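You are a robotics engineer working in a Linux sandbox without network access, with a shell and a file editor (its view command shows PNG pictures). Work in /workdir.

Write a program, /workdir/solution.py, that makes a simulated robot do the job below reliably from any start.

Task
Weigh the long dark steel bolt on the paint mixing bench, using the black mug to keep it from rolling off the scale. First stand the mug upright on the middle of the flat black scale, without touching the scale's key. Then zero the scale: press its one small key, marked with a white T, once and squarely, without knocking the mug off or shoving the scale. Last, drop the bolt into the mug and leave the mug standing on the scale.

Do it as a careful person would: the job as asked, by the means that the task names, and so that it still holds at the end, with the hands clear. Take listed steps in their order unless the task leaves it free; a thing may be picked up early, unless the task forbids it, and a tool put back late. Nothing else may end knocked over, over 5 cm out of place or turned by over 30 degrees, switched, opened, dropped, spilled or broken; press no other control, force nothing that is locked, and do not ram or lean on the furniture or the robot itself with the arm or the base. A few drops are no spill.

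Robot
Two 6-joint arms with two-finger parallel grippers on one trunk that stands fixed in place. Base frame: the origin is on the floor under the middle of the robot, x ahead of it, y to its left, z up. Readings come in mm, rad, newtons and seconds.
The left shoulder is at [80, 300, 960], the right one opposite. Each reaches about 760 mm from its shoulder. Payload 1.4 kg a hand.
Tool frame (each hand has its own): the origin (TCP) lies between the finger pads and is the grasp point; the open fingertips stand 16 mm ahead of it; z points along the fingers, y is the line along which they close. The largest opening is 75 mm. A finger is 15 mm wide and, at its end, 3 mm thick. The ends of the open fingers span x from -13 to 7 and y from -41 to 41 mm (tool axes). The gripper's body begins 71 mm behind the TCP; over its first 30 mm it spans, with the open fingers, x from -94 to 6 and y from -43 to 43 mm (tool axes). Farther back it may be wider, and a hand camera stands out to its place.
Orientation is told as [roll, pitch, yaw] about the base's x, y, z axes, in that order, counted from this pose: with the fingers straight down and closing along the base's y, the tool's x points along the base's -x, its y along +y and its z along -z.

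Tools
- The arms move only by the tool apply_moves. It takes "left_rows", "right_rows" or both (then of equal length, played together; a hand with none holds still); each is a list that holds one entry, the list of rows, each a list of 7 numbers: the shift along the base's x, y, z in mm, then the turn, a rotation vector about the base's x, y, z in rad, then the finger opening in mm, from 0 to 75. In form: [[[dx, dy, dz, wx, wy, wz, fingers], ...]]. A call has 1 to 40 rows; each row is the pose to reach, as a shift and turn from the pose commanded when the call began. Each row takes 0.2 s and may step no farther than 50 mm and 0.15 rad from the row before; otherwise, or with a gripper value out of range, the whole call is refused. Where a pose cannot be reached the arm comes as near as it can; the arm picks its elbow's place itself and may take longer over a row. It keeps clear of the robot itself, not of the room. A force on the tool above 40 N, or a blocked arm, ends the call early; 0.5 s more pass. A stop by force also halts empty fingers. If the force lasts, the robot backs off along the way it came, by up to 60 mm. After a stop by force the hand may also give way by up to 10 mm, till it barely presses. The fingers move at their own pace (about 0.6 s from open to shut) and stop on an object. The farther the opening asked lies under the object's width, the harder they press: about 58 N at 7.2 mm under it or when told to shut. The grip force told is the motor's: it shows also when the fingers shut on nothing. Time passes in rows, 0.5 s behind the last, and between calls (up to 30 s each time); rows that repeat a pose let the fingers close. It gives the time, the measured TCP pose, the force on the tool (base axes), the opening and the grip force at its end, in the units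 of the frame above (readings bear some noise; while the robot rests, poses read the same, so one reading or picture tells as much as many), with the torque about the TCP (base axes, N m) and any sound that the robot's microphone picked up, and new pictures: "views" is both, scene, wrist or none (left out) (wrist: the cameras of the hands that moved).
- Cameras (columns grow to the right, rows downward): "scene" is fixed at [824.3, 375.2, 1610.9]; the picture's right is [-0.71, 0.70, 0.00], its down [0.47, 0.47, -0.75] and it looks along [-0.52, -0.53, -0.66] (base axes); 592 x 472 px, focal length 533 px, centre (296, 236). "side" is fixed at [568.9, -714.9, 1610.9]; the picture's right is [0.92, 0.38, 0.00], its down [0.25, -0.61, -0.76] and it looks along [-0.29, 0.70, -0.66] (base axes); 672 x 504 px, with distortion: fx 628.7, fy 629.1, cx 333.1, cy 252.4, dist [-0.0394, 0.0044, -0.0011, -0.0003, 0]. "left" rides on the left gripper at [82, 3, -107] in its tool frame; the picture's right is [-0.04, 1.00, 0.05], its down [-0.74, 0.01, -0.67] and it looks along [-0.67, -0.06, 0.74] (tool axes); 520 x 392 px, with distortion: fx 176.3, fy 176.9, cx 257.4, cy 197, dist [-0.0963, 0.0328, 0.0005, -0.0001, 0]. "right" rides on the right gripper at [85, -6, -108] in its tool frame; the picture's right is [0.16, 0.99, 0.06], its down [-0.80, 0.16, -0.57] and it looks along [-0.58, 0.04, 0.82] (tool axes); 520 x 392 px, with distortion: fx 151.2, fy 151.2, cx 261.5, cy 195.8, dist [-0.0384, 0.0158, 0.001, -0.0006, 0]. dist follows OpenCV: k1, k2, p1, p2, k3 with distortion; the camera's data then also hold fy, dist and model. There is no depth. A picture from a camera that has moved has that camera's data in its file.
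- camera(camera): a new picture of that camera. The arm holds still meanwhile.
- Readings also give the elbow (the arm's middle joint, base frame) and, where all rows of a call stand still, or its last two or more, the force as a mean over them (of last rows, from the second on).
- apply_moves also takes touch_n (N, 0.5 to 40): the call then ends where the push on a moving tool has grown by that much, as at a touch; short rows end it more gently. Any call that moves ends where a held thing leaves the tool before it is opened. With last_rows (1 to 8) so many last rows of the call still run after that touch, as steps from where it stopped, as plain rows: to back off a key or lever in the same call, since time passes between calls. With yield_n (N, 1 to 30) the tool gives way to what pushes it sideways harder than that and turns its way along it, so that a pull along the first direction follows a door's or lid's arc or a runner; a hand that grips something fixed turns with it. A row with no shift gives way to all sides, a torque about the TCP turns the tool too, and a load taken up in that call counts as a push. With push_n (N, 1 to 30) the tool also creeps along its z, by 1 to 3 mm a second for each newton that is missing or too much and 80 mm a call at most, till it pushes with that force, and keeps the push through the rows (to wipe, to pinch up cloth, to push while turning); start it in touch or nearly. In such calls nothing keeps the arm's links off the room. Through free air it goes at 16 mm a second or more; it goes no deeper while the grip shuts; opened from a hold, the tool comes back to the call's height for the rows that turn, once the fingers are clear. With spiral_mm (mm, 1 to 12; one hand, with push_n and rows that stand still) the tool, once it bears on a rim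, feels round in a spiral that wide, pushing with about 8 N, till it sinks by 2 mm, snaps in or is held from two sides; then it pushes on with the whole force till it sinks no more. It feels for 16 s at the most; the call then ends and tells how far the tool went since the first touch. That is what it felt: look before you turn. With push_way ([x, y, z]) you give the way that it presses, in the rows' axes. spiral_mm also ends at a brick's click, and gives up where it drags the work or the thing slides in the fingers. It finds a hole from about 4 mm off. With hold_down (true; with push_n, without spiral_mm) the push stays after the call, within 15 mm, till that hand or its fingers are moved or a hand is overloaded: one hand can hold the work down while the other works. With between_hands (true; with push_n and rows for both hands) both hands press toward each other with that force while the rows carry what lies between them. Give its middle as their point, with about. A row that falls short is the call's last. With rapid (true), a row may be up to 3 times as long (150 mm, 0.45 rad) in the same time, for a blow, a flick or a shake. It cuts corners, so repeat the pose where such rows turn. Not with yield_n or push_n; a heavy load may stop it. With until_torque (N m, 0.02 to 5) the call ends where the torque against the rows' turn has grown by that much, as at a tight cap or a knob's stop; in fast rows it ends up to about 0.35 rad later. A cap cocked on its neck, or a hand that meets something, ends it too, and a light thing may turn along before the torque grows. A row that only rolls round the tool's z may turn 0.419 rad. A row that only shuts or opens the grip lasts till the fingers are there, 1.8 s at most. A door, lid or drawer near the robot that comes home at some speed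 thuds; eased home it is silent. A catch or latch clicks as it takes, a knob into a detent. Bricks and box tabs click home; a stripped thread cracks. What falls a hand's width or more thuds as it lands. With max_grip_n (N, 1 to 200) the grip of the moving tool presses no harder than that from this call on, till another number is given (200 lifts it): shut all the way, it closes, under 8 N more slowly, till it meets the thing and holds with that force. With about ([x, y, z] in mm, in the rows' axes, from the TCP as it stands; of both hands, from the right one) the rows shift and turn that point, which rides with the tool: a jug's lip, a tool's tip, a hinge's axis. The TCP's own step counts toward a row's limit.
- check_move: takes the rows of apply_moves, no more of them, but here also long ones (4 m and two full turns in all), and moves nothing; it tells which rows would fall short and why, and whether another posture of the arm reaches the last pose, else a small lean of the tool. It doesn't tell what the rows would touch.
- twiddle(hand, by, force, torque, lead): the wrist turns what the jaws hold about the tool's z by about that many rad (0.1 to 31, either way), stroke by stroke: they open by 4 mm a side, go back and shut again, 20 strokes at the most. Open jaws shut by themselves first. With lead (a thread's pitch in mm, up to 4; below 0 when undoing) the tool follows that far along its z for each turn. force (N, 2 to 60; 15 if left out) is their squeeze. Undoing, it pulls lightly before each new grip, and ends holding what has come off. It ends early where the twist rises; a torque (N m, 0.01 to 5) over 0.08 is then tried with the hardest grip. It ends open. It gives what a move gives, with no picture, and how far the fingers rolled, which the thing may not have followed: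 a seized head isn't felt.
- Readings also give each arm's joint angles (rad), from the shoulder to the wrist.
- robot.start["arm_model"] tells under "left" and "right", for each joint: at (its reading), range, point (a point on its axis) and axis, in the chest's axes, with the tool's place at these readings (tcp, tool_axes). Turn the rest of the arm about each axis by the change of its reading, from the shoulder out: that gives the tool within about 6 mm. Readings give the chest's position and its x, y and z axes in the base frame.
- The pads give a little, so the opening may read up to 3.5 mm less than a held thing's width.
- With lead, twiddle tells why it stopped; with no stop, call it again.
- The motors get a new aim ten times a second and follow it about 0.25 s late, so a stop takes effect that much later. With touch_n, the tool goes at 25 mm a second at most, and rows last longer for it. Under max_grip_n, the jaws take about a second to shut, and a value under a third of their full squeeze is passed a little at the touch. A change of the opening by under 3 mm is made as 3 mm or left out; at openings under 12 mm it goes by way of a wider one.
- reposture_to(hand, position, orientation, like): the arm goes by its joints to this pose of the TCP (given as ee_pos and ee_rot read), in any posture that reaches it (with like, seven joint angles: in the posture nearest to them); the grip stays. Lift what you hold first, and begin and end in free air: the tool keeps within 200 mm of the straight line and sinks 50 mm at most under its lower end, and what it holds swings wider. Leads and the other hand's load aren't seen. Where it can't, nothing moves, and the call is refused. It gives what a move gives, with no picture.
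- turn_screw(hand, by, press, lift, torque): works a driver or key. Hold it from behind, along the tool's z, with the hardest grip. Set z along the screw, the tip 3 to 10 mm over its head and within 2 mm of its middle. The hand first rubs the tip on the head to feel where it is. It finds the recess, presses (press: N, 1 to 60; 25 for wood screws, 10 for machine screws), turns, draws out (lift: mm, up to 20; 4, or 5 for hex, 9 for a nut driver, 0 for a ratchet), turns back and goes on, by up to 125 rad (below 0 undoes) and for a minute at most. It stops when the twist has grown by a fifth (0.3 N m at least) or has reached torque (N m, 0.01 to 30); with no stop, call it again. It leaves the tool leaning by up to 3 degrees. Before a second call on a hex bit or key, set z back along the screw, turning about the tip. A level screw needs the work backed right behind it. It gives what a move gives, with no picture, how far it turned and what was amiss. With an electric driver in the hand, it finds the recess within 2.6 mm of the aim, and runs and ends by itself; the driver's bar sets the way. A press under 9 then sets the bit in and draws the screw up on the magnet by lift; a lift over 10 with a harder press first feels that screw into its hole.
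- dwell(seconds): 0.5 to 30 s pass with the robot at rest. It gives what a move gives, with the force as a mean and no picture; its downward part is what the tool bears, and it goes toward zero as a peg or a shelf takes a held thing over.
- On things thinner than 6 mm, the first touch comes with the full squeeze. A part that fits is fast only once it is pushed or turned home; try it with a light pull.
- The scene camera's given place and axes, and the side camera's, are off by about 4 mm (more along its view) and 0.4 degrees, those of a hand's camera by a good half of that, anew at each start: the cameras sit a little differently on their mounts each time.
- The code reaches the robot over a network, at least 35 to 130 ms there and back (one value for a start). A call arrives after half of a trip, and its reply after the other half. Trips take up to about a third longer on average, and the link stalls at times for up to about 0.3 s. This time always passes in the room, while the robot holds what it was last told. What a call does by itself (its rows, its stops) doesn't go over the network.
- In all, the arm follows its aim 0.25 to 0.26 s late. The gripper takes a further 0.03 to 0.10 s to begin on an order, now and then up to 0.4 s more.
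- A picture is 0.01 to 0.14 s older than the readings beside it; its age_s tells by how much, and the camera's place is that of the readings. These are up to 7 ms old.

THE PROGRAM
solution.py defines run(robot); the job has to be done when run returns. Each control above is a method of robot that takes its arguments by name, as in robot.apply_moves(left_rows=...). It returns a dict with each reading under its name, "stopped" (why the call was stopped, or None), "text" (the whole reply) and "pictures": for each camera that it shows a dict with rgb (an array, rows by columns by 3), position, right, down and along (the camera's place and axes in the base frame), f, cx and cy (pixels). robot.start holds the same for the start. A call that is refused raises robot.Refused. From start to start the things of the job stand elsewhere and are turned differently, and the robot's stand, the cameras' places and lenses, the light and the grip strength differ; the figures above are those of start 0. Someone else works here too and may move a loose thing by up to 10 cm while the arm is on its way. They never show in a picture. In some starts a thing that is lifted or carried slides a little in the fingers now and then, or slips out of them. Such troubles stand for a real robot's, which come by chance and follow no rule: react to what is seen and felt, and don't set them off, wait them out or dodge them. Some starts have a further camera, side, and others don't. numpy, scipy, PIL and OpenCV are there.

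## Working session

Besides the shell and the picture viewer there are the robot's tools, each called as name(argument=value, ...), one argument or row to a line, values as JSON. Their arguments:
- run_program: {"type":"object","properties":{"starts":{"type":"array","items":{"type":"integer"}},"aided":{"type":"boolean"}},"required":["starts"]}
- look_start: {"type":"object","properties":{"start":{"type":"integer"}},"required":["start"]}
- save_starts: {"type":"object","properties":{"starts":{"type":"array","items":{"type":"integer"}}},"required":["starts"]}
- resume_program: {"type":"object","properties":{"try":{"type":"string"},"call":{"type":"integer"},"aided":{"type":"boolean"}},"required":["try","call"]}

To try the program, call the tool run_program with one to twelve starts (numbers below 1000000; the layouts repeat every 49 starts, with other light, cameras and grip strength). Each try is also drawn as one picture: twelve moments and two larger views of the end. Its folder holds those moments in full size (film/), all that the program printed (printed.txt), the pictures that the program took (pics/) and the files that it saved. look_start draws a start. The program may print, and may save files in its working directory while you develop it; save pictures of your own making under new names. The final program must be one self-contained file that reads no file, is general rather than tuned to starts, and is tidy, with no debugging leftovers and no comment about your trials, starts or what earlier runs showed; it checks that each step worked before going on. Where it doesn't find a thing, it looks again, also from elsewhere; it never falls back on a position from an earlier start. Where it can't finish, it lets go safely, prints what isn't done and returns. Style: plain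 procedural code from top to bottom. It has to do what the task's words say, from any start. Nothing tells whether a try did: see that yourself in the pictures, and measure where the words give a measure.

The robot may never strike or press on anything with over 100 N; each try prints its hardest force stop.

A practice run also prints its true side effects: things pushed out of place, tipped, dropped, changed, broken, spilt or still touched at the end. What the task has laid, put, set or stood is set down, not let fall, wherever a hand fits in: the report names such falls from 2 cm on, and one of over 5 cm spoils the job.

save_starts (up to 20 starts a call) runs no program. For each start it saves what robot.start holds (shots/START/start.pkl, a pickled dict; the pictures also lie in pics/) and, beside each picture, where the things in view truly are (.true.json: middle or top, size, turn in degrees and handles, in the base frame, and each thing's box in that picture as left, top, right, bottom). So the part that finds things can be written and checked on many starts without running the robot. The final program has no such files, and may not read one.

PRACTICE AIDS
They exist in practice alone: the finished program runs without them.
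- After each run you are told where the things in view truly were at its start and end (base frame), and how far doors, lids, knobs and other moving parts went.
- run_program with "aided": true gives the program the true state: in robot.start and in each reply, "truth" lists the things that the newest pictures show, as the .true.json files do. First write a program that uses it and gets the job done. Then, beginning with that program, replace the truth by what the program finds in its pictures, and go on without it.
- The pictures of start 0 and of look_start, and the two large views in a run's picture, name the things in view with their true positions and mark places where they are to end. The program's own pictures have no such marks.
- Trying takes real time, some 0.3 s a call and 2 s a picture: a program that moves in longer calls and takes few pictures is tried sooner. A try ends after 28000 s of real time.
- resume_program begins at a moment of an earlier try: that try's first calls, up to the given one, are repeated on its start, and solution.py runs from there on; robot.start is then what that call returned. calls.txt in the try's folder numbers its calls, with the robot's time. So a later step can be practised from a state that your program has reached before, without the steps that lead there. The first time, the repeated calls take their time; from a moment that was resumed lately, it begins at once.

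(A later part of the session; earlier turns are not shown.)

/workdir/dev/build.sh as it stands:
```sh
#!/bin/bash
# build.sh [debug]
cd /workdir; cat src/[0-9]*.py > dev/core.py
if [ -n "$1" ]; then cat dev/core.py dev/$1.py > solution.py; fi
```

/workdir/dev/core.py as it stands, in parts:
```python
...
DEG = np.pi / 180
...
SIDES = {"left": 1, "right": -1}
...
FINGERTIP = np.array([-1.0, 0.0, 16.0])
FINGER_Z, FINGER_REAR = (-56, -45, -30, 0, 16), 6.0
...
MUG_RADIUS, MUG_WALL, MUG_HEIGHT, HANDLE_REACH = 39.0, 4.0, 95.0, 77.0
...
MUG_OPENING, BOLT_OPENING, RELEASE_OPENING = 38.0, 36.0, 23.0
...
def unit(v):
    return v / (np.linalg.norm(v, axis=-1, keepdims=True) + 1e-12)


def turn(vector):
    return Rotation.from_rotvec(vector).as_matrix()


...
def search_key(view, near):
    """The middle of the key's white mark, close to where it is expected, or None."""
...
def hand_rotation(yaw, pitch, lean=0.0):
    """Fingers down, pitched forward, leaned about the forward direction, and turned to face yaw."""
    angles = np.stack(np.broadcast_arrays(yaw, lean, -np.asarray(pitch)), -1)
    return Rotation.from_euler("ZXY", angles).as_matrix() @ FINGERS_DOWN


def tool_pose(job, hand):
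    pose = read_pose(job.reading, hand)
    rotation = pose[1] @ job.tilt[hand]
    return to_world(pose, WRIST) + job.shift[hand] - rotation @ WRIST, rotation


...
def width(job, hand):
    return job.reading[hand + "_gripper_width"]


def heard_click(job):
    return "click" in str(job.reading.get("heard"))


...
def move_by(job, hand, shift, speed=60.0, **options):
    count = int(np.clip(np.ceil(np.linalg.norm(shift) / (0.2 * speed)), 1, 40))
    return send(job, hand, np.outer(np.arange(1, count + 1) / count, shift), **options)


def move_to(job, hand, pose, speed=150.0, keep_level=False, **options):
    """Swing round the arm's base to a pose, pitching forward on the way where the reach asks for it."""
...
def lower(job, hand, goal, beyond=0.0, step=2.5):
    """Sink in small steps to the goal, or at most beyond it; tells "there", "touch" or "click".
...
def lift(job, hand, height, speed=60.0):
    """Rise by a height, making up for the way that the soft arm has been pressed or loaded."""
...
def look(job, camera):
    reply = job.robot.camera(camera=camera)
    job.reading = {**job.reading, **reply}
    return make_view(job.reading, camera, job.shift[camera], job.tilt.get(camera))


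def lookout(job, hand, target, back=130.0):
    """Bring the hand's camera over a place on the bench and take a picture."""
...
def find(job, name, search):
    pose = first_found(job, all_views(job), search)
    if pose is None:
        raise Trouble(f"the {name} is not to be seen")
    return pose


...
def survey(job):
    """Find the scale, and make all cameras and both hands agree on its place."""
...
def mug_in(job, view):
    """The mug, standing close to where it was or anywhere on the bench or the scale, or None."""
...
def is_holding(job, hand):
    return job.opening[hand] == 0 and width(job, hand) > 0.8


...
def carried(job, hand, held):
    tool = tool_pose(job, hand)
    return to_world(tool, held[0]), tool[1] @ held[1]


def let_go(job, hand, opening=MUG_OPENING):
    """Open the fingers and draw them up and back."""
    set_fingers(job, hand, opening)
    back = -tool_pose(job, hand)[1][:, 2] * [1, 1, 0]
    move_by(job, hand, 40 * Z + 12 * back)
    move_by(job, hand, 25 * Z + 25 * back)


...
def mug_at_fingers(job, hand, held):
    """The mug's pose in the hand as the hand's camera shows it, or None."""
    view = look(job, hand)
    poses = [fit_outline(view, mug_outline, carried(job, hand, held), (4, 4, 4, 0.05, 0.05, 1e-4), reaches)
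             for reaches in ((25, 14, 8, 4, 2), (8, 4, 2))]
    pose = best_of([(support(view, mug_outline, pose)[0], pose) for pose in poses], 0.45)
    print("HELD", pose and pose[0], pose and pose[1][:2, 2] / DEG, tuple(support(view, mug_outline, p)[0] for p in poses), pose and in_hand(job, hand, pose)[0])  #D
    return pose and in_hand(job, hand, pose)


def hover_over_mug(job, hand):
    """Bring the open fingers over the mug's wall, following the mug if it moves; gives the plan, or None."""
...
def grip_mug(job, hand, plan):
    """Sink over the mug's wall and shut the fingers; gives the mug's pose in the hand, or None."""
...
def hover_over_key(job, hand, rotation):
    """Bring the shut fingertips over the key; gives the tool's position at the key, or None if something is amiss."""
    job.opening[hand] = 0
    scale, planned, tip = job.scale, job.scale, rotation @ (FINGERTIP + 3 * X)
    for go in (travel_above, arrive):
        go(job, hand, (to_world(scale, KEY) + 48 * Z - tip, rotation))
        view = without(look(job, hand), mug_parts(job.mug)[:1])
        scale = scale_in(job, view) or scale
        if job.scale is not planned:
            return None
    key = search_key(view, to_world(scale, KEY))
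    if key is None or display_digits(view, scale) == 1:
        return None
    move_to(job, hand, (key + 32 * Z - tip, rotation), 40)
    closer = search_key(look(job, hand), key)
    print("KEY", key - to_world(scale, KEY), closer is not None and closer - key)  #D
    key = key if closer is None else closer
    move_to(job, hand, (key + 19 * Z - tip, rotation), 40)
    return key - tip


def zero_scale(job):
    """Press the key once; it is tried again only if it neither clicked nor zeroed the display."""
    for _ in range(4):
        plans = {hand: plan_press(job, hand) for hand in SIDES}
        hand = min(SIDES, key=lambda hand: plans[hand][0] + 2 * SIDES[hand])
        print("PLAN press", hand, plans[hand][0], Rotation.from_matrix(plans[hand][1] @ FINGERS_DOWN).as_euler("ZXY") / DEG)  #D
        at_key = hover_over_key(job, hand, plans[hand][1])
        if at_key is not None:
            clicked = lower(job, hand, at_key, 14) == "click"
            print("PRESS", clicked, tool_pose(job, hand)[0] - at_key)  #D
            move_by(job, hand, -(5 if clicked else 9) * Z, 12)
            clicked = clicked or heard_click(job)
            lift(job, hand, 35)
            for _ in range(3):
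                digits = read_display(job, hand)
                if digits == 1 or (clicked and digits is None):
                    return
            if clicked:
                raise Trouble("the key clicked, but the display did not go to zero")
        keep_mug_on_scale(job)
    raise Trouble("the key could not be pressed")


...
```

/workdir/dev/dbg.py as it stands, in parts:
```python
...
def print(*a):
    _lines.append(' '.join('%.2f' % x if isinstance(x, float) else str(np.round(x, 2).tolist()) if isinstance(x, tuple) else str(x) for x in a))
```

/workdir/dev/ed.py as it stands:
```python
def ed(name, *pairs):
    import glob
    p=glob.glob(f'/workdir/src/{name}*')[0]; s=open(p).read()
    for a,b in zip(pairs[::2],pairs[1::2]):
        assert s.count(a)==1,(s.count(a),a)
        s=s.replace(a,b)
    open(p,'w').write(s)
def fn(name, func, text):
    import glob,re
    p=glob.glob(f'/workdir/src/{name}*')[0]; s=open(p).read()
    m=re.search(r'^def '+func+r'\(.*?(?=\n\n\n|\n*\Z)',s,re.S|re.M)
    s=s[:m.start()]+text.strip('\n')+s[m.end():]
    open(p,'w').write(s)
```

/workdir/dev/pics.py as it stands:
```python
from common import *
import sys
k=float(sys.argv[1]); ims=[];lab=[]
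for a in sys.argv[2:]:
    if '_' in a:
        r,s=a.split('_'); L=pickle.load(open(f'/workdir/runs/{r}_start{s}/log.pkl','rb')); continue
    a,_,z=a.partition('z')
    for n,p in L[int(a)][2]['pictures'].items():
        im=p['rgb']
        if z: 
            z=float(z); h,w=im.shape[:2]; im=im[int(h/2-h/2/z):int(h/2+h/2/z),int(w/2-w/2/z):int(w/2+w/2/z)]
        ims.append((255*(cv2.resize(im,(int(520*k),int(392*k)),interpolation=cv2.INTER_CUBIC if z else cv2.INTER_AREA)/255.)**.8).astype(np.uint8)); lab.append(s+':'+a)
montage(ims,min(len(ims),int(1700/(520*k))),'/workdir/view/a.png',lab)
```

resume_program(
  try="024_start337",
  call=70,
  aided=true,
)

```text
start 337: the program ran to its end; ended at 357 s after 179 calls; force stops 0; side effects: none; picture: runs/025_start337/film.png
truly, at the start (base frame, mm): mug middle [576.0, -117.0, 935.0], turned 71.0 degrees; kitchen scale pan top [709.0, 109.0, 906.0], turned -93.0 degrees; kitchen scale tare button middle [602.0, 59.0, 907.0], slid to -0.0 (shut 0.0, open 2.0); twelve mm long bolt middle [591.0, 275.0, 896.0], turned -113.0 degrees; stirring stick middle [624.0, -480.0, 892.0], turned -81.0 degrees; spray gun cup middle [612.0, 514.0, 945.0], turned -105.0 degrees; mixing bench right drawer middle [696.0, -307.0, 748.0], slid to 0.0 (shut 0.0, open 336.0); kitchen scale middle [691.0, 110.0, 897.0], turned -93.0 degrees; mixing bench middle drawer middle [724.0, 316.0, 748.0], slid to 0.0 (shut 0.0, open 336.0); spray gun cup middle [751.0, 508.0, 945.0], turned -106.0 degrees; engine enamel tin middle [628.0, 658.0, 937.0], turned -106.0 degrees
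truly, at the end (base frame, mm): mug middle [724.0, 114.0, 953.0], turned 67.0 degrees; kitchen scale pan top [707.0, 110.0, 906.0], turned -94.0 degrees; kitchen scale tare button middle [600.0, 61.0, 907.0], slid to -0.0 (shut 0.0, open 2.0); twelve mm long bolt middle [591.0, 275.0, 896.0], turned -113.0 degrees; kitchen scale middle [689.0, 111.0, 897.0], turned -94.0 degrees; mixing bench middle drawer middle [724.0, 316.0, 748.0], slid to 0.0 (shut 0.0, open 336.0); mixing cup middle [855.0, -238.0, 943.0], turned -93.0 degrees; stirring stick middle [624.0, -480.0, 892.0], turned -81.0 degrees; mixing bench right drawer middle [696.0, -307.0, 748.0], slid to 0.0 (shut 0.0, open 336.0)
truly, parts that move: kitchen scale tare button slides from 0 (shut) to 2 (open) mm: -0 at the start, -0 to 2 on the way, -0 at the end; mixing bench right drawer slides from 0 (shut) to 336 (open) mm: 0 at the start, 0 to 0 on the way, 0 at the end; mixing bench middle drawer slides from 0 (shut) to 336 (open) mm: 0 at the start, 0 to 0 on the way, 0 at the end
start (0.0, [602.0, 59.0, 907.0]) [598.5, 53.8, 947.1]
7 941.1 0.4 0.0 0.0 0.0 0.0
13 935.7 0.6 0.0 0.0 0.0 0.0
15.5 933.3 2.2 0.2 0.1 0.1 0.1
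18.0 932.2 2.8 1.0* 0.9 0.9 0.9
20.5 932.3 3.1 0.7 0.7 0.7 0.7
23.0 931.8 2.7 1.1 1.1 1.1 1.1
28.0 930.7 4.2 2.0 2.0 2.0 2.0
6 2+0/1.8 1+0/2.0 1+0/1.9 1+0/1.6 1+0/2.0 1+0/1.9 1+0/1.9 1+0/2.0 1+0/2.0 1+0/1.5 F [2.7, -2.1, 4.4] [601.8, 53.0, 930.7] [602.0, 59.0, 907.0]
12 1+0/2.0 1+0/2.0 1+0/1.9 1+0/1.6 1+0/2.0 1+0/1.8 1+0/2.0 1+0/2.0 1+0/1.9 1+0/1.6 F [4.7, -2.7, 4.4] [602.9, 52.5, 930.7] [602.0, 59.0, 907.0]
25 1+0/1.6 1+0/1.9 1+0/1.5 1+0/2.0 1+0/1.8 1+0/0.9 0+0/1.7 1+0/0.0 1+0/0.0 1+0/0.0 F [2.7, -2.7, 4.4] [604.6, 52.5, 930.4] [602.0, 59.0, 907.0]
50 1+0/0.0 1+0/0.1 1+0/0.0 1+0/0.0 1+0/1.2 1+0/0.0 1+0/0.0 1+0/0.0 1+0/0.0 1+0/0.0 F [3.0, -2.1, 2.4] [603.1, 52.5, 931.1] [601.0, 60.0, 907.0]
80 1+0/0.0 1+0/0.0 1+0/0.0 1+0/0.0 1+0/0.0 1+0/0.0 1+0/0.0 1+0/0.0 1+0/0.0 1+0/0.0 F [2.0, -1.3, 1.9] [603.0, 52.2, 930.1] [600.0, 61.0, 907.0]
```

```bash
cd /workdir && cat > solution.py <<'E'
import numpy as np
from scipy.spatial.transform import Rotation
def run(robot):
    r=robot.start
    hand=min(('left','right'),key=lambda h:r[h+'_ee_pos'][2])
    R=Rotation.from_euler('xyz',r[hand+'_ee_rot']).as_matrix()
    fw=R[:,0]*[1,1,0]; fw/=np.linalg.norm(fw); lf=np.cross([0,0,1],fw)
    p0=np.array(r[hand+'_ee_pos'])
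    def key(o):
        t=[x for x in o.get('truth',[]) if 'tare' in x['name']]
        return abs(t[0]['now']) if t else np.nan
    def go(v,n,**k):
        return robot.apply_moves(**{hand+'_rows':[[[*map(float,np.array(v)*i/n),0,0,0,0] for i in range(1,n+1)]]},**k)
    cl=lambda o:str(o.get('heard')).count('click')
    o=r
    print('pitch %.0f'%np.degrees(np.arcsin(R[2,0])))
    for ax,vals in ((fw,(-4,-8,-12,-16,-20,0,4,8,12)),(lf,(-5,-10,5,10))):
        out=[]
        for f in vals:
            for _ in range(2): o=go(p0+f*ax-(4*fw if ax is lf else 0)-o[hand+'_ee_pos'],3)
            o=go([0,0,-30],12); d=np.array(o[hand+'_ee_pos'])-p0
            out.append((d@ax,'%.0f:%.1f%s(z%.1f)'%(d@ax,key(o),'*'*cl(o),d[2])))
            o=go([0,0,30],3)
        print(*[s for _,s in sorted(out)])
E
```

```text
(no output)
```

resume_program(
  try="024_start337",
  call=70,
  aided=true,
)

```text
start 337: the program ran to its end; ended at 189 s after 52 calls; force stops 0; side effects: none; picture: runs/026_start337/film.png
truly, at the start (base frame, mm): mug middle [576.0, -117.0, 935.0], turned 71.0 degrees; kitchen scale pan top [709.0, 109.0, 906.0], turned -93.0 degrees; kitchen scale tare button middle [602.0, 59.0, 907.0], slid to -0.0 (shut 0.0, open 2.0); twelve mm long bolt middle [591.0, 275.0, 896.0], turned -113.0 degrees; stirring stick middle [624.0, -480.0, 892.0], turned -81.0 degrees; spray gun cup middle [612.0, 514.0, 945.0], turned -105.0 degrees; mixing bench right drawer middle [696.0, -307.0, 748.0], slid to 0.0 (shut 0.0, open 336.0); kitchen scale middle [691.0, 110.0, 897.0], turned -93.0 degrees; mixing bench middle drawer middle [724.0, 316.0, 748.0], slid to 0.0 (shut 0.0, open 336.0); spray gun cup middle [751.0, 508.0, 945.0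], turned -106.0 degrees; engine enamel tin middle [628.0, 658.0, 937.0], turned -106.0 degrees
truly, at the end (base frame, mm): mug middle [724.0, 114.0, 953.0], turned 67.0 degrees; kitchen scale pan top [708.0, 109.0, 906.0], turned -93.0 degrees; kitchen scale tare button middle [602.0, 59.0, 907.0], slid to -0.0 (shut 0.0, open 2.0); twelve mm long bolt middle [591.0, 275.0, 896.0], turned -113.0 degrees; kitchen scale middle [690.0, 110.0, 897.0], turned -93.0 degrees; mixing bench middle drawer middle [724.0, 316.0, 748.0], slid to 0.0 (shut 0.0, open 336.0); mixing cup middle [855.0, -238.0, 943.0], turned -93.0 degrees; stirring stick middle [624.0, -480.0, 892.0], turned -81.0 degrees; mixing bench right drawer middle [696.0, -307.0, 748.0], slid to 0.0 (shut 0.0, open 336.0); spray gun cup middle [612.0, 514.0, 945.0], turned -105.0 degrees
truly, parts that move: kitchen scale tare button slides from 0 (shut) to 2 (open) mm: -0 at the start, -0 to 1.4 on the way, -0 at the end; mixing bench right drawer slides from 0 (shut) to 336 (open) mm: 0 at the start, 0 to 0 on the way, 0 at the end; mixing bench middle drawer slides from 0 (shut) to 336 (open) mm: 0 at the start, 0 to 0 on the way, 0 at the end
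pitch 44
-18:0.0(z-16.8) -15:0.0(z-16.8) -10:1.3*(z-15.7) -5:1.2*(z-15.9) -0:1.3*(z-15.5) 6:0.0*(z-17.0) 9:0.0(z-17.5) 13:0.0(z-17.1) 17:0.0(z-16.9)
-11:0.0(z-17.1) -6:1.4*(z-15.8) 3:1.0*(z-15.5) 9:0.4*(z-14.8)
```

resume_program(
  try="024_start205",
  call=71,
  aided=true,
)

```text
start 205: the program ran to its end; ended at 202 s after 52 calls; force stops 0; side effects: the hand isn't clear of scale tare; picture: runs/027_start205/film.png
truly, at the start (base frame, mm): mug middle [680.0, -261.0, 924.0], turned 77.0 degrees; kitchen scale pan top [600.0, 73.0, 895.0], turned -83.0 degrees; kitchen scale tare button middle [504.0, 6.0, 896.0], slid to -0.0 (shut 0.0, open 2.0); twelve mm long bolt middle [447.0, 308.0, 885.0], turned 71.0 degrees; spray gun cup middle [441.0, 458.0, 934.0], turned -96.0 degrees; stirring stick middle [567.0, -495.0, 881.0], turned -71.0 degrees; mixing bench right drawer middle [610.0, -312.0, 737.0], slid to 0.0 (shut 0.0, open 336.0); mixing bench middle drawer middle [538.0, 307.0, 737.0], slid to 0.0 (shut 0.0, open 336.0); spray gun cup middle [579.0, 473.0, 934.0], turned -97.0 degrees; engine enamel tin middle [433.0, 603.0, 926.0], turned -97.0 degrees; kitchen scale middle [583.0, 70.0, 886.0], turned -83.0 degrees; gun washer start button middle [632.0, 519.0, 947.0], slid to -0.0 (shut 0.0, open 4.0); mixing cup middle [801.0, -246.0, 932.0], turned -83.0 degrees
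truly, at the end (base frame, mm): mug middle [601.0, 95.0, 942.0], turned 92.0 degrees; kitchen scale pan top [600.0, 73.0, 895.0], turned -83.0 degrees; kitchen scale tare button middle [504.0, 6.0, 896.0], slid to -0.0 (shut 0.0, open 2.0); twelve mm long bolt middle [447.0, 308.0, 885.0], turned 71.0 degrees; kitchen scale middle [583.0, 70.0, 886.0], turned -83.0 degrees; spray gun cup middle [441.0, 458.0, 934.0], turned -96.0 degrees; engine enamel tin middle [433.0, 603.0, 926.0], turned -97.0 degrees; engine enamel tin middle [405.0, 746.0, 926.0], turned -75.0 degrees; mixing bench middle drawer middle [538.0, 307.0, 737.0], slid to 0.0 (shut 0.0, open 336.0); spray gun cup middle [579.0, 473.0, 934.0], turned -97.0 degrees; mixing bench right drawer middle [610.0, -312.0, 737.0], slid to 0.0 (shut 0.0, open 336.0); mixing cup middle [801.0, -246.0, 932.0], turned -83.0 degrees; gun washer start button middle [632.0, 519.0, 947.0], slid to -0.0 (shut 0.0, open 4.0); gun washer air valve middle [584.0, 693.0, 937.0], turned to -0.0 degrees (shut 0.0, open 90.0)
truly, parts that move: kitchen scale tare button slides from 0 (shut) to 2 (open) mm: -0 at the start, -0 to 2 on the way, -0 at the end; mixing bench right drawer slides from 0 (shut) to 336 (open) mm: 0 at the start, 0 to 0 on the way, 0 at the end; mixing bench middle drawer slides from 0 (shut) to 336 (open) mm: 0 at the start, 0 to 0 on the way, 0 at the end; gun washer start button slides from 0 (shut) to 4 (open) mm: -0 at the start, -0 to -0 on the way, -0 at the end; gun washer air valve turns from 0 (shut) to 90 (open) degrees: -0 at the start, -0 to -0 on the way, -0 at the end
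pitch 27
-21:0.0(z-19.4) -16:0.0(z-19.3) -13:0.0(z-19.3) -7:2.0*(z-18.8) -3:2.0*(z-18.5) 1:2.0*(z-19.4) 5:2.0*(z-19.3) 7:2.0*(z-19.5) 13:0.0(z-19.3)
-11:0.0(z-19.8) -5:2.0*(z-19.0) 5:2.0*(z-19.2) 13:0.0*(z-19.7)
```

resume_program(
  try="015_start28",
  call=62,
  aided=true,
)

```text
start 28: the program ran to its end; ended at 169 s after 52 calls; force stops 0; side effects: the hand isn't clear of scale tare; picture: runs/028_start28/film.png
truly, at the start (base frame, mm): mug middle [491.0, -305.0, 928.0], turned -42.0 degrees; kitchen scale pan top [481.0, -103.0, 898.0], turned -92.0 degrees; kitchen scale tare button middle [375.0, -154.0, 899.0], slid to -0.0 (shut 0.0, open 2.0); twelve mm long bolt middle [423.0, 108.0, 889.0], turned -99.0 degrees; spray gun cup middle [381.0, 301.0, 938.0], turned -104.0 degrees; engine enamel tin middle [397.0, 446.0, 929.0], turned -106.0 degrees; spray gun cup middle [521.0, 296.0, 938.0], turned -106.0 degrees; stirring stick middle [444.0, -518.0, 884.0], turned -76.0 degrees; engine enamel tin middle [391.0, 593.0, 929.0], turned -84.0 degrees; mixing bench middle drawer middle [502.0, 298.0, 741.0], slid to 0.0 (shut 0.0, open 336.0); gun washer start button middle [628.0, 494.0, 950.0], slid to -0.0 (shut 0.0, open 4.0); mixing bench right drawer middle [479.0, -324.0, 741.0], slid to 0.0 (shut 0.0, open 336.0); mixing cup middle [646.0, -428.0, 936.0], turned -131.0 degrees; kitchen scale middle [463.0, -102.0, 889.0], turned -92.0 degrees
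truly, at the end (base frame, mm): mug middle [493.0, -105.0, 946.0], turned -12.0 degrees; kitchen scale pan top [481.0, -103.0, 898.0], turned -92.0 degrees; kitchen scale tare button middle [375.0, -154.0, 899.0], slid to -0.0 (shut 0.0, open 2.0); twelve mm long bolt middle [423.0, 108.0, 889.0], turned -99.0 degrees; kitchen scale middle [463.0, -102.0, 889.0], turned -92.0 degrees; engine enamel tin middle [397.0, 446.0, 929.0], turned -106.0 degrees; engine enamel tin middle [391.0, 593.0, 929.0], turned -84.0 degrees; spray gun cup middle [381.0, 301.0, 938.0], turned -104.0 degrees; mixing bench right drawer middle [479.0, -324.0, 741.0], slid to 0.0 (shut 0.0, open 336.0); underseal tin middle [401.0, 744.0, 929.0], turned -106.0 degrees; spray gun cup middle [521.0, 296.0, 938.0], turned -106.0 degrees; stirring stick middle [444.0, -518.0, 884.0], turned -76.0 degrees; mixing cup middle [646.0, -428.0, 936.0], turned -131.0 degrees; gun washer start button middle [628.0, 494.0, 950.0], slid to -0.0 (shut 0.0, open 4.0); gun washer air valve middle [607.0, 672.0, 940.0], turned to -0.0 degrees (shut 0.0, open 90.0); cup of red base coat middle [804.0, -239.0, 936.0], turned -114.0 degrees
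truly, parts that move: kitchen scale tare button slides from 0 (shut) to 2 (open) mm: -0 at the start, -0 to 2 on the way, -0 at the end; mixing bench middle drawer slides from 0 (shut) to 336 (open) mm: 0 at the start, 0 to 0 on the way, 0 at the end; gun washer start button slides from 0 (shut) to 4 (open) mm: -0 at the start, -0 to -0 on the way, -0 at the end; mixing bench right drawer slides from 0 (shut) to 336 (open) mm: 0 at the start, 0 to 0 on the way, 0 at the end; gun washer air valve turns from 0 (shut) to 90 (open) degrees: -0 at the start, -0 to -0 on the way, -0 at the end
pitch 1
-21:2.0*(z-17.5) -17:2.0*(z-18.1) -12:2.0*(z-18.1) -8:2.0*(z-18.2) -4:2.0*(z-18.2) 1:2.0*(z-18.2) 5:1.8*(z-18.1) 10:0.0(z-18.5) 14:0.0(z-18.4)
-9:2.0*(z-18.0) -5:2.0*(z-18.0) 8:0.0(z-18.6) 13:0.0(z-18.4)
```

```bash
cd /workdir/dev && grep -n -A45 '^def hover_over_key' ../src/50_task.py | grep -n '#D'; cat > t_held.py <<'E'
import glob,re,sys,numpy as np
np.set_printoptions(suppress=True,precision=0,linewidth=200)
def vecs(l): return [np.array(m.replace(',',' ').split(),float) for m in re.findall(r'\[([^\]]*)\]',l)]
R=[]
for f in sorted(sum([glob.glob(f'../runs/{g}/trace.txt') for g in sys.argv[2:]],[])):
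    L=open(f).read().split('\n'); pitch=None
    for i,l in enumerate(L):
        if l.startswith('PLAN mug'): pitch=float(l.split()[3]); side=int(l.split()[4])
        if l.startswith('HELD') and 'None' not in l and 'cmd [0. 0. 0.]' in L[i+1] and pitch:
            p=np.radians(pitch)
            cv=lambda h:np.array([-h[0]*np.cos(p)+h[2]*np.sin(p), -(h[0]-6)*np.sin(p)-(h[2]-16)*np.cos(p)])
            w=[L[i+1].split(' g ')[1].split()[1],L[i+2].split(' g ')[1].split()[1]]
            hs=[cv(vecs(l)[-1])]; lost=''
            for k,m in enumerate(L[i+2:i+40]):
                if m.startswith('HELD') and 'None' not in m: hs.append(cv(vecs(m)[-1]))
                if 'left the tool' in m: lost='LOST%d'%k
                if m.startswith(('SET','MUG')): break
            R.append((pitch,f.split('/')[2].replace('start',''),L[i+1].split()[2],side,*w,*hs[:2],hs[-1],lost))
for r in sorted(R,key=lambda r:r[0]):
    if r[0]>=float(sys.argv[1]) or r[-1]: print(*r)
print(len(R))
E
python t_held.py 50 '01*' '02*'
```

```text
16:328-    print("KEY", key - to_world(scale, KEY), closer is not None and closer - key)  #D
27:339-        print("PLAN press", hand, plans[hand][0], Rotation.from_matrix(plans[hand][1] @ FINGERS_DOWN).as_euler("ZXY") / DEG)  #D
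31:343-            print("PRESS", clicked, tool_pose(job, hand)[0] - at_key)  #D
26.0 012_0 r 1 6.20 6.00 [ 4. 34.] [ 7. 33.] [ 7. 33.] LOST6
50.0 013_5 r 1 8.00 8.00 [-6. 29.] [ 2. 28.] [ 2. 28.] 
52.0 012_11 r 1 11.20 10.90 [-5. 29.] [-3. 30.] [-3. 30.] 
52.0 014_26 r 1 9.60 7.50 [-6. 28.] [ 1. 31.] [9. 2.] 
52.0 017_506 r 1 9.10 8.90 [-7. 27.] [ 1. 27.] [ 1. 28.] 
52.0 017_520 r 1 9.10 9.10 [-6. 27.] [-3. 25.] [-1. 26.] 
56.0 015_17 r -1 11.60 11.40 [-7. 26.] [-8. 26.] [-6. 26.] 
56.0 019_4922 r 1 9.50 8.40 [-7. 25.] [-6. 25.] [-5. 25.] 
58.0 013_1 r 1 10.40 9.20 [-10.  24.] [-4. 23.] [-3. 24.] 
58.0 019_4901 r 1 9.20 9.00 [-8. 24.] [-0. 23.] [ 1. 24.] 
60.0 024_205 r -1 12.00 11.40 [-7. 23.] [-3. 22.] [-1. 22.] 
60.0 024_233 r 1 11.30 8.20 [-8. 25.] [-2. 22.] [-2. 22.] 
60.0 024_241 r 1 9.50 7.60 [-8. 24.] [-2. 22.] [-2. 22.] 
62.0 017_499 r -1 13.50 11.90 [-9. 26.] [-3. 25.] [-2. 23.] 
62.0 018_1017 r 1 10.40 8.70 [-12.  25.] [-4. 22.] [-4. 22.] 
62.0 018_527 r 1 10.00 9.20 [-10.  25.] [ 1. 22.] [ 3. 20.] 
62.0 024_239 l -1 11.50 7.60 [-9. 24.] [-4. 22.] [-5. 22.] 
62.0 024_386 l -1 8.20 0.00 [-11.  21.] [-11.  21.] LOST0
62.0 024_386 l -1 7.20 7.20 [-9. 21.] [ 4. 21.] [ 5. 21.] 
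62.0 024_435 l -1 6.70 7.80 [-10.  21.] [-10.  21.] LOST1
62.0 024_435 l -1 7.50 0.00 [-9. 22.] [-9. 22.] LOST0
62.0 024_435 l -1 8.70 8.70 [-7. 23.] [ 1. 20.] [ 1. 21.] 
64.0 024_288 l -1 8.10 7.80 [-10.  25.] [-1. 24.] [-1. 23.] 
64.0 024_337 l -1 10.80 7.10 [-11.  32.] [-3. 30.] [ 9. 28.] 
64.0 024_386 l -1 7.50 0.00 [-8. 21.] [-8. 21.] LOST0
66.0 023_43 l -1 7.40 7.10 [-7. 18.] [-0. 17.] [ 2. 15.] 
68.0 023_141 l -1 5.20 5.20 [-7. 17.] [ 4. 14.] [ 5. 14.] 
68.0 023_190 l -1 7.50 7.20 [-7. 17.] [ 2. 14.] [ 2. 14.] 
68.0 023_92 l -1 3.10 3.10 [-4. 14.] [7. 8.] [8. 8.] 
85
```

```bash
cd /workdir/dev && grep -B1 HELD ../runs/024_start239/trace.txt | grep camera | head -3; python pics.py 1.0 024_239 $(grep -B1 HELD ../runs/024_start239/trace.txt | grep camera | head -2 | awk '{print substr($1,2)}') 024_386 49
```

```text
 #33 camera left
 #37 camera left
 #40 camera left
```

View /workdir/view/a.png

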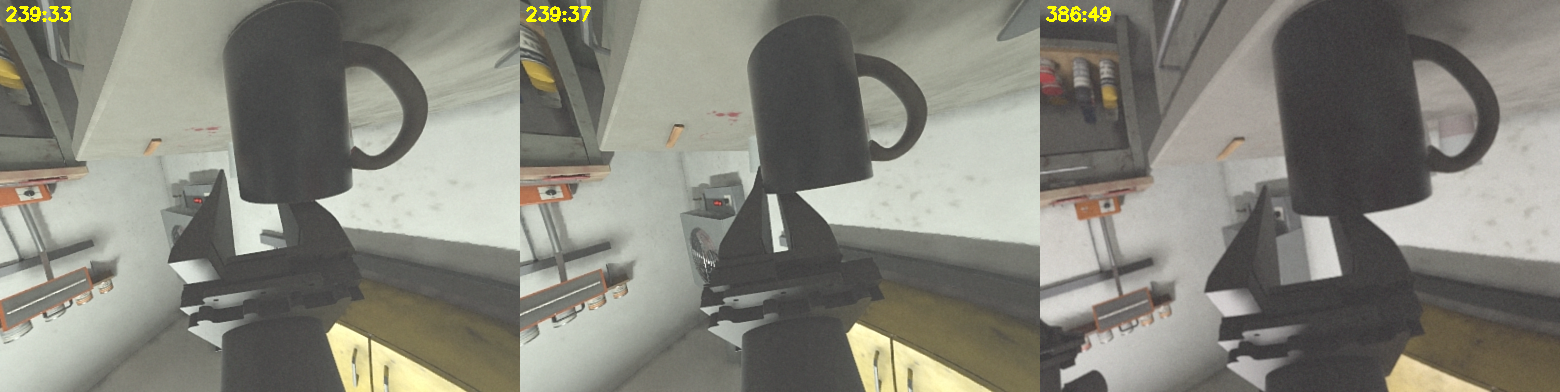

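```bash
cd /workdir/dev && python - <<'E'
from ed import *
ed('50',
'''    scale, planned, tip = job.scale, job.scale, rotation @ (FINGERTIP + 3 * X)
''','''    scale = planned = job.scale
    # Pitched fingers touch with the rear edge of their tips.
    tip = rotation @ (FINGERTIP + min(-12 * rotation[2, 0], 3) * X)
''',
'''    closer = search_key(look(job, hand), key)
''','''    view = look(job, hand)
    closer = search_key(view, key)
''',
'''    key = key if closer is None else closer
    move_to(job, hand, (key + 19 * Z - tip, rotation), 40)
    return key - tip
''','''    if closer is not None:
        key = view["eye"] + unit(closer - view["eye"]) * np.linalg.norm(key - view["eye"])
    return key - tip


def press_key(job, hand, at_key):
    """Push the key home in one even stroke, so that it cannot spring back on the way; tells whether it clicked."""
    clicked = lower(job, hand, at_key + 12 * Z) == "click"
    for stroke in (tool_pose(job, hand)[0][2] - at_key[2] + 12, 12):
        if not clicked:
            move_by(job, hand, -stroke * Z, 18)
            clicked = heard_click(job)
    lift(job, hand, 35)
    return clicked
''',
'''            clicked = lower(job, hand, at_key, 14) == "click"
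            print("PRESS", clicked, tool_pose(job, hand)[0] - at_key)  #D
            move_by(job, hand, -(5 if clicked else 9) * Z, 12)
            clicked = clicked or heard_click(job)
            lift(job, hand, 35)
''','''            clicked = press_key(job, hand, at_key)
''',
'''            clicked = heard_click(job)
    lift(job, hand, 35)
''','''            clicked = heard_click(job)
    print("PRESS", clicked, tool_pose(job, hand)[0] - at_key)  #D
    lift(job, hand, 35)
''')
E
cat > exp2.py <<'E'

_P=[0,22]
def rim_grasp(rim, yaw, pitch, side):
    sin, cos = np.sin(pitch), np.cos(pitch)
    to_rim = [_P[0], -side * (MUG_RADIUS - MUG_WALL), _P[1] - FINGER_REAR * sin - FINGERTIP[2] * cos]
    return rim - turn(np.multiply.outer(yaw, Z)) @ to_rim, hand_rotation(yaw, pitch)
def run(robot):
    cameras = list(robot.start["pictures"])
    job = SimpleNamespace(robot=robot, reading=robot.start, scale=None, mug=None, handle_votes=np.zeros(72),
                          fixed=[camera for camera in cameras if camera not in SIDES], parked={},
                          shift={camera: np.zeros(3) for camera in cameras},
                          tilt={hand: np.eye(3) for hand in SIDES}, opening={hand: MUG_OPENING for hand in SIDES})
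    survey(job); find(job,'mug',mug_in); hand='left'; home=None; res={}
    for k in range(16):
        _P[:]=SETS[k%len(SETS)]
        if mug_in(job,lookout(job,hand,job.mug[0],50)) is None: print('no mug'); break
        plan=hover_over_mug(job,hand)
        if plan is None: continue
        if home is None: home=job.mug[0].copy()
        p=plan.pitch; cv=lambda h:'%.0f,%.0f'%(-h[0]*np.cos(p)+h[2]*np.sin(p), -(h[0]-6)*np.sin(p)-(h[2]-16)*np.cos(p))
        held=grip_mug(job,hand,plan); s='nogrip'
        if held is not None:
            t0=tool_pose(job,hand); s='%s w%.0f'%(cv(held[0]),width(job,hand)); g=job.reading[hand+'_gripper_force']
            lift(job,hand,25)
            if is_holding(job,hand):
                h=mug_at_fingers(job,hand,held) or held; s+='>%s w%.0f'%(cv(h[0]),width(job,hand))
                d=(home-carried(job,hand,h)[0])*[1,1,0]; move_by(job,hand,d)
                lower(job,hand,t0[0]+d,20)
            else: s+=' LOST'
        res.setdefault(tuple(_P),[]).append(s)
        let_go(job,hand)
    print('pitch',p/DEG,'grip',g)
    for k,v in res.items(): print(k,' | '.join(v))
SETS=[(-7,22),(0,22),(-2,27),(4,24)]
E
cd .. && dev/build.sh exp2
```

```text
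(no output)
```

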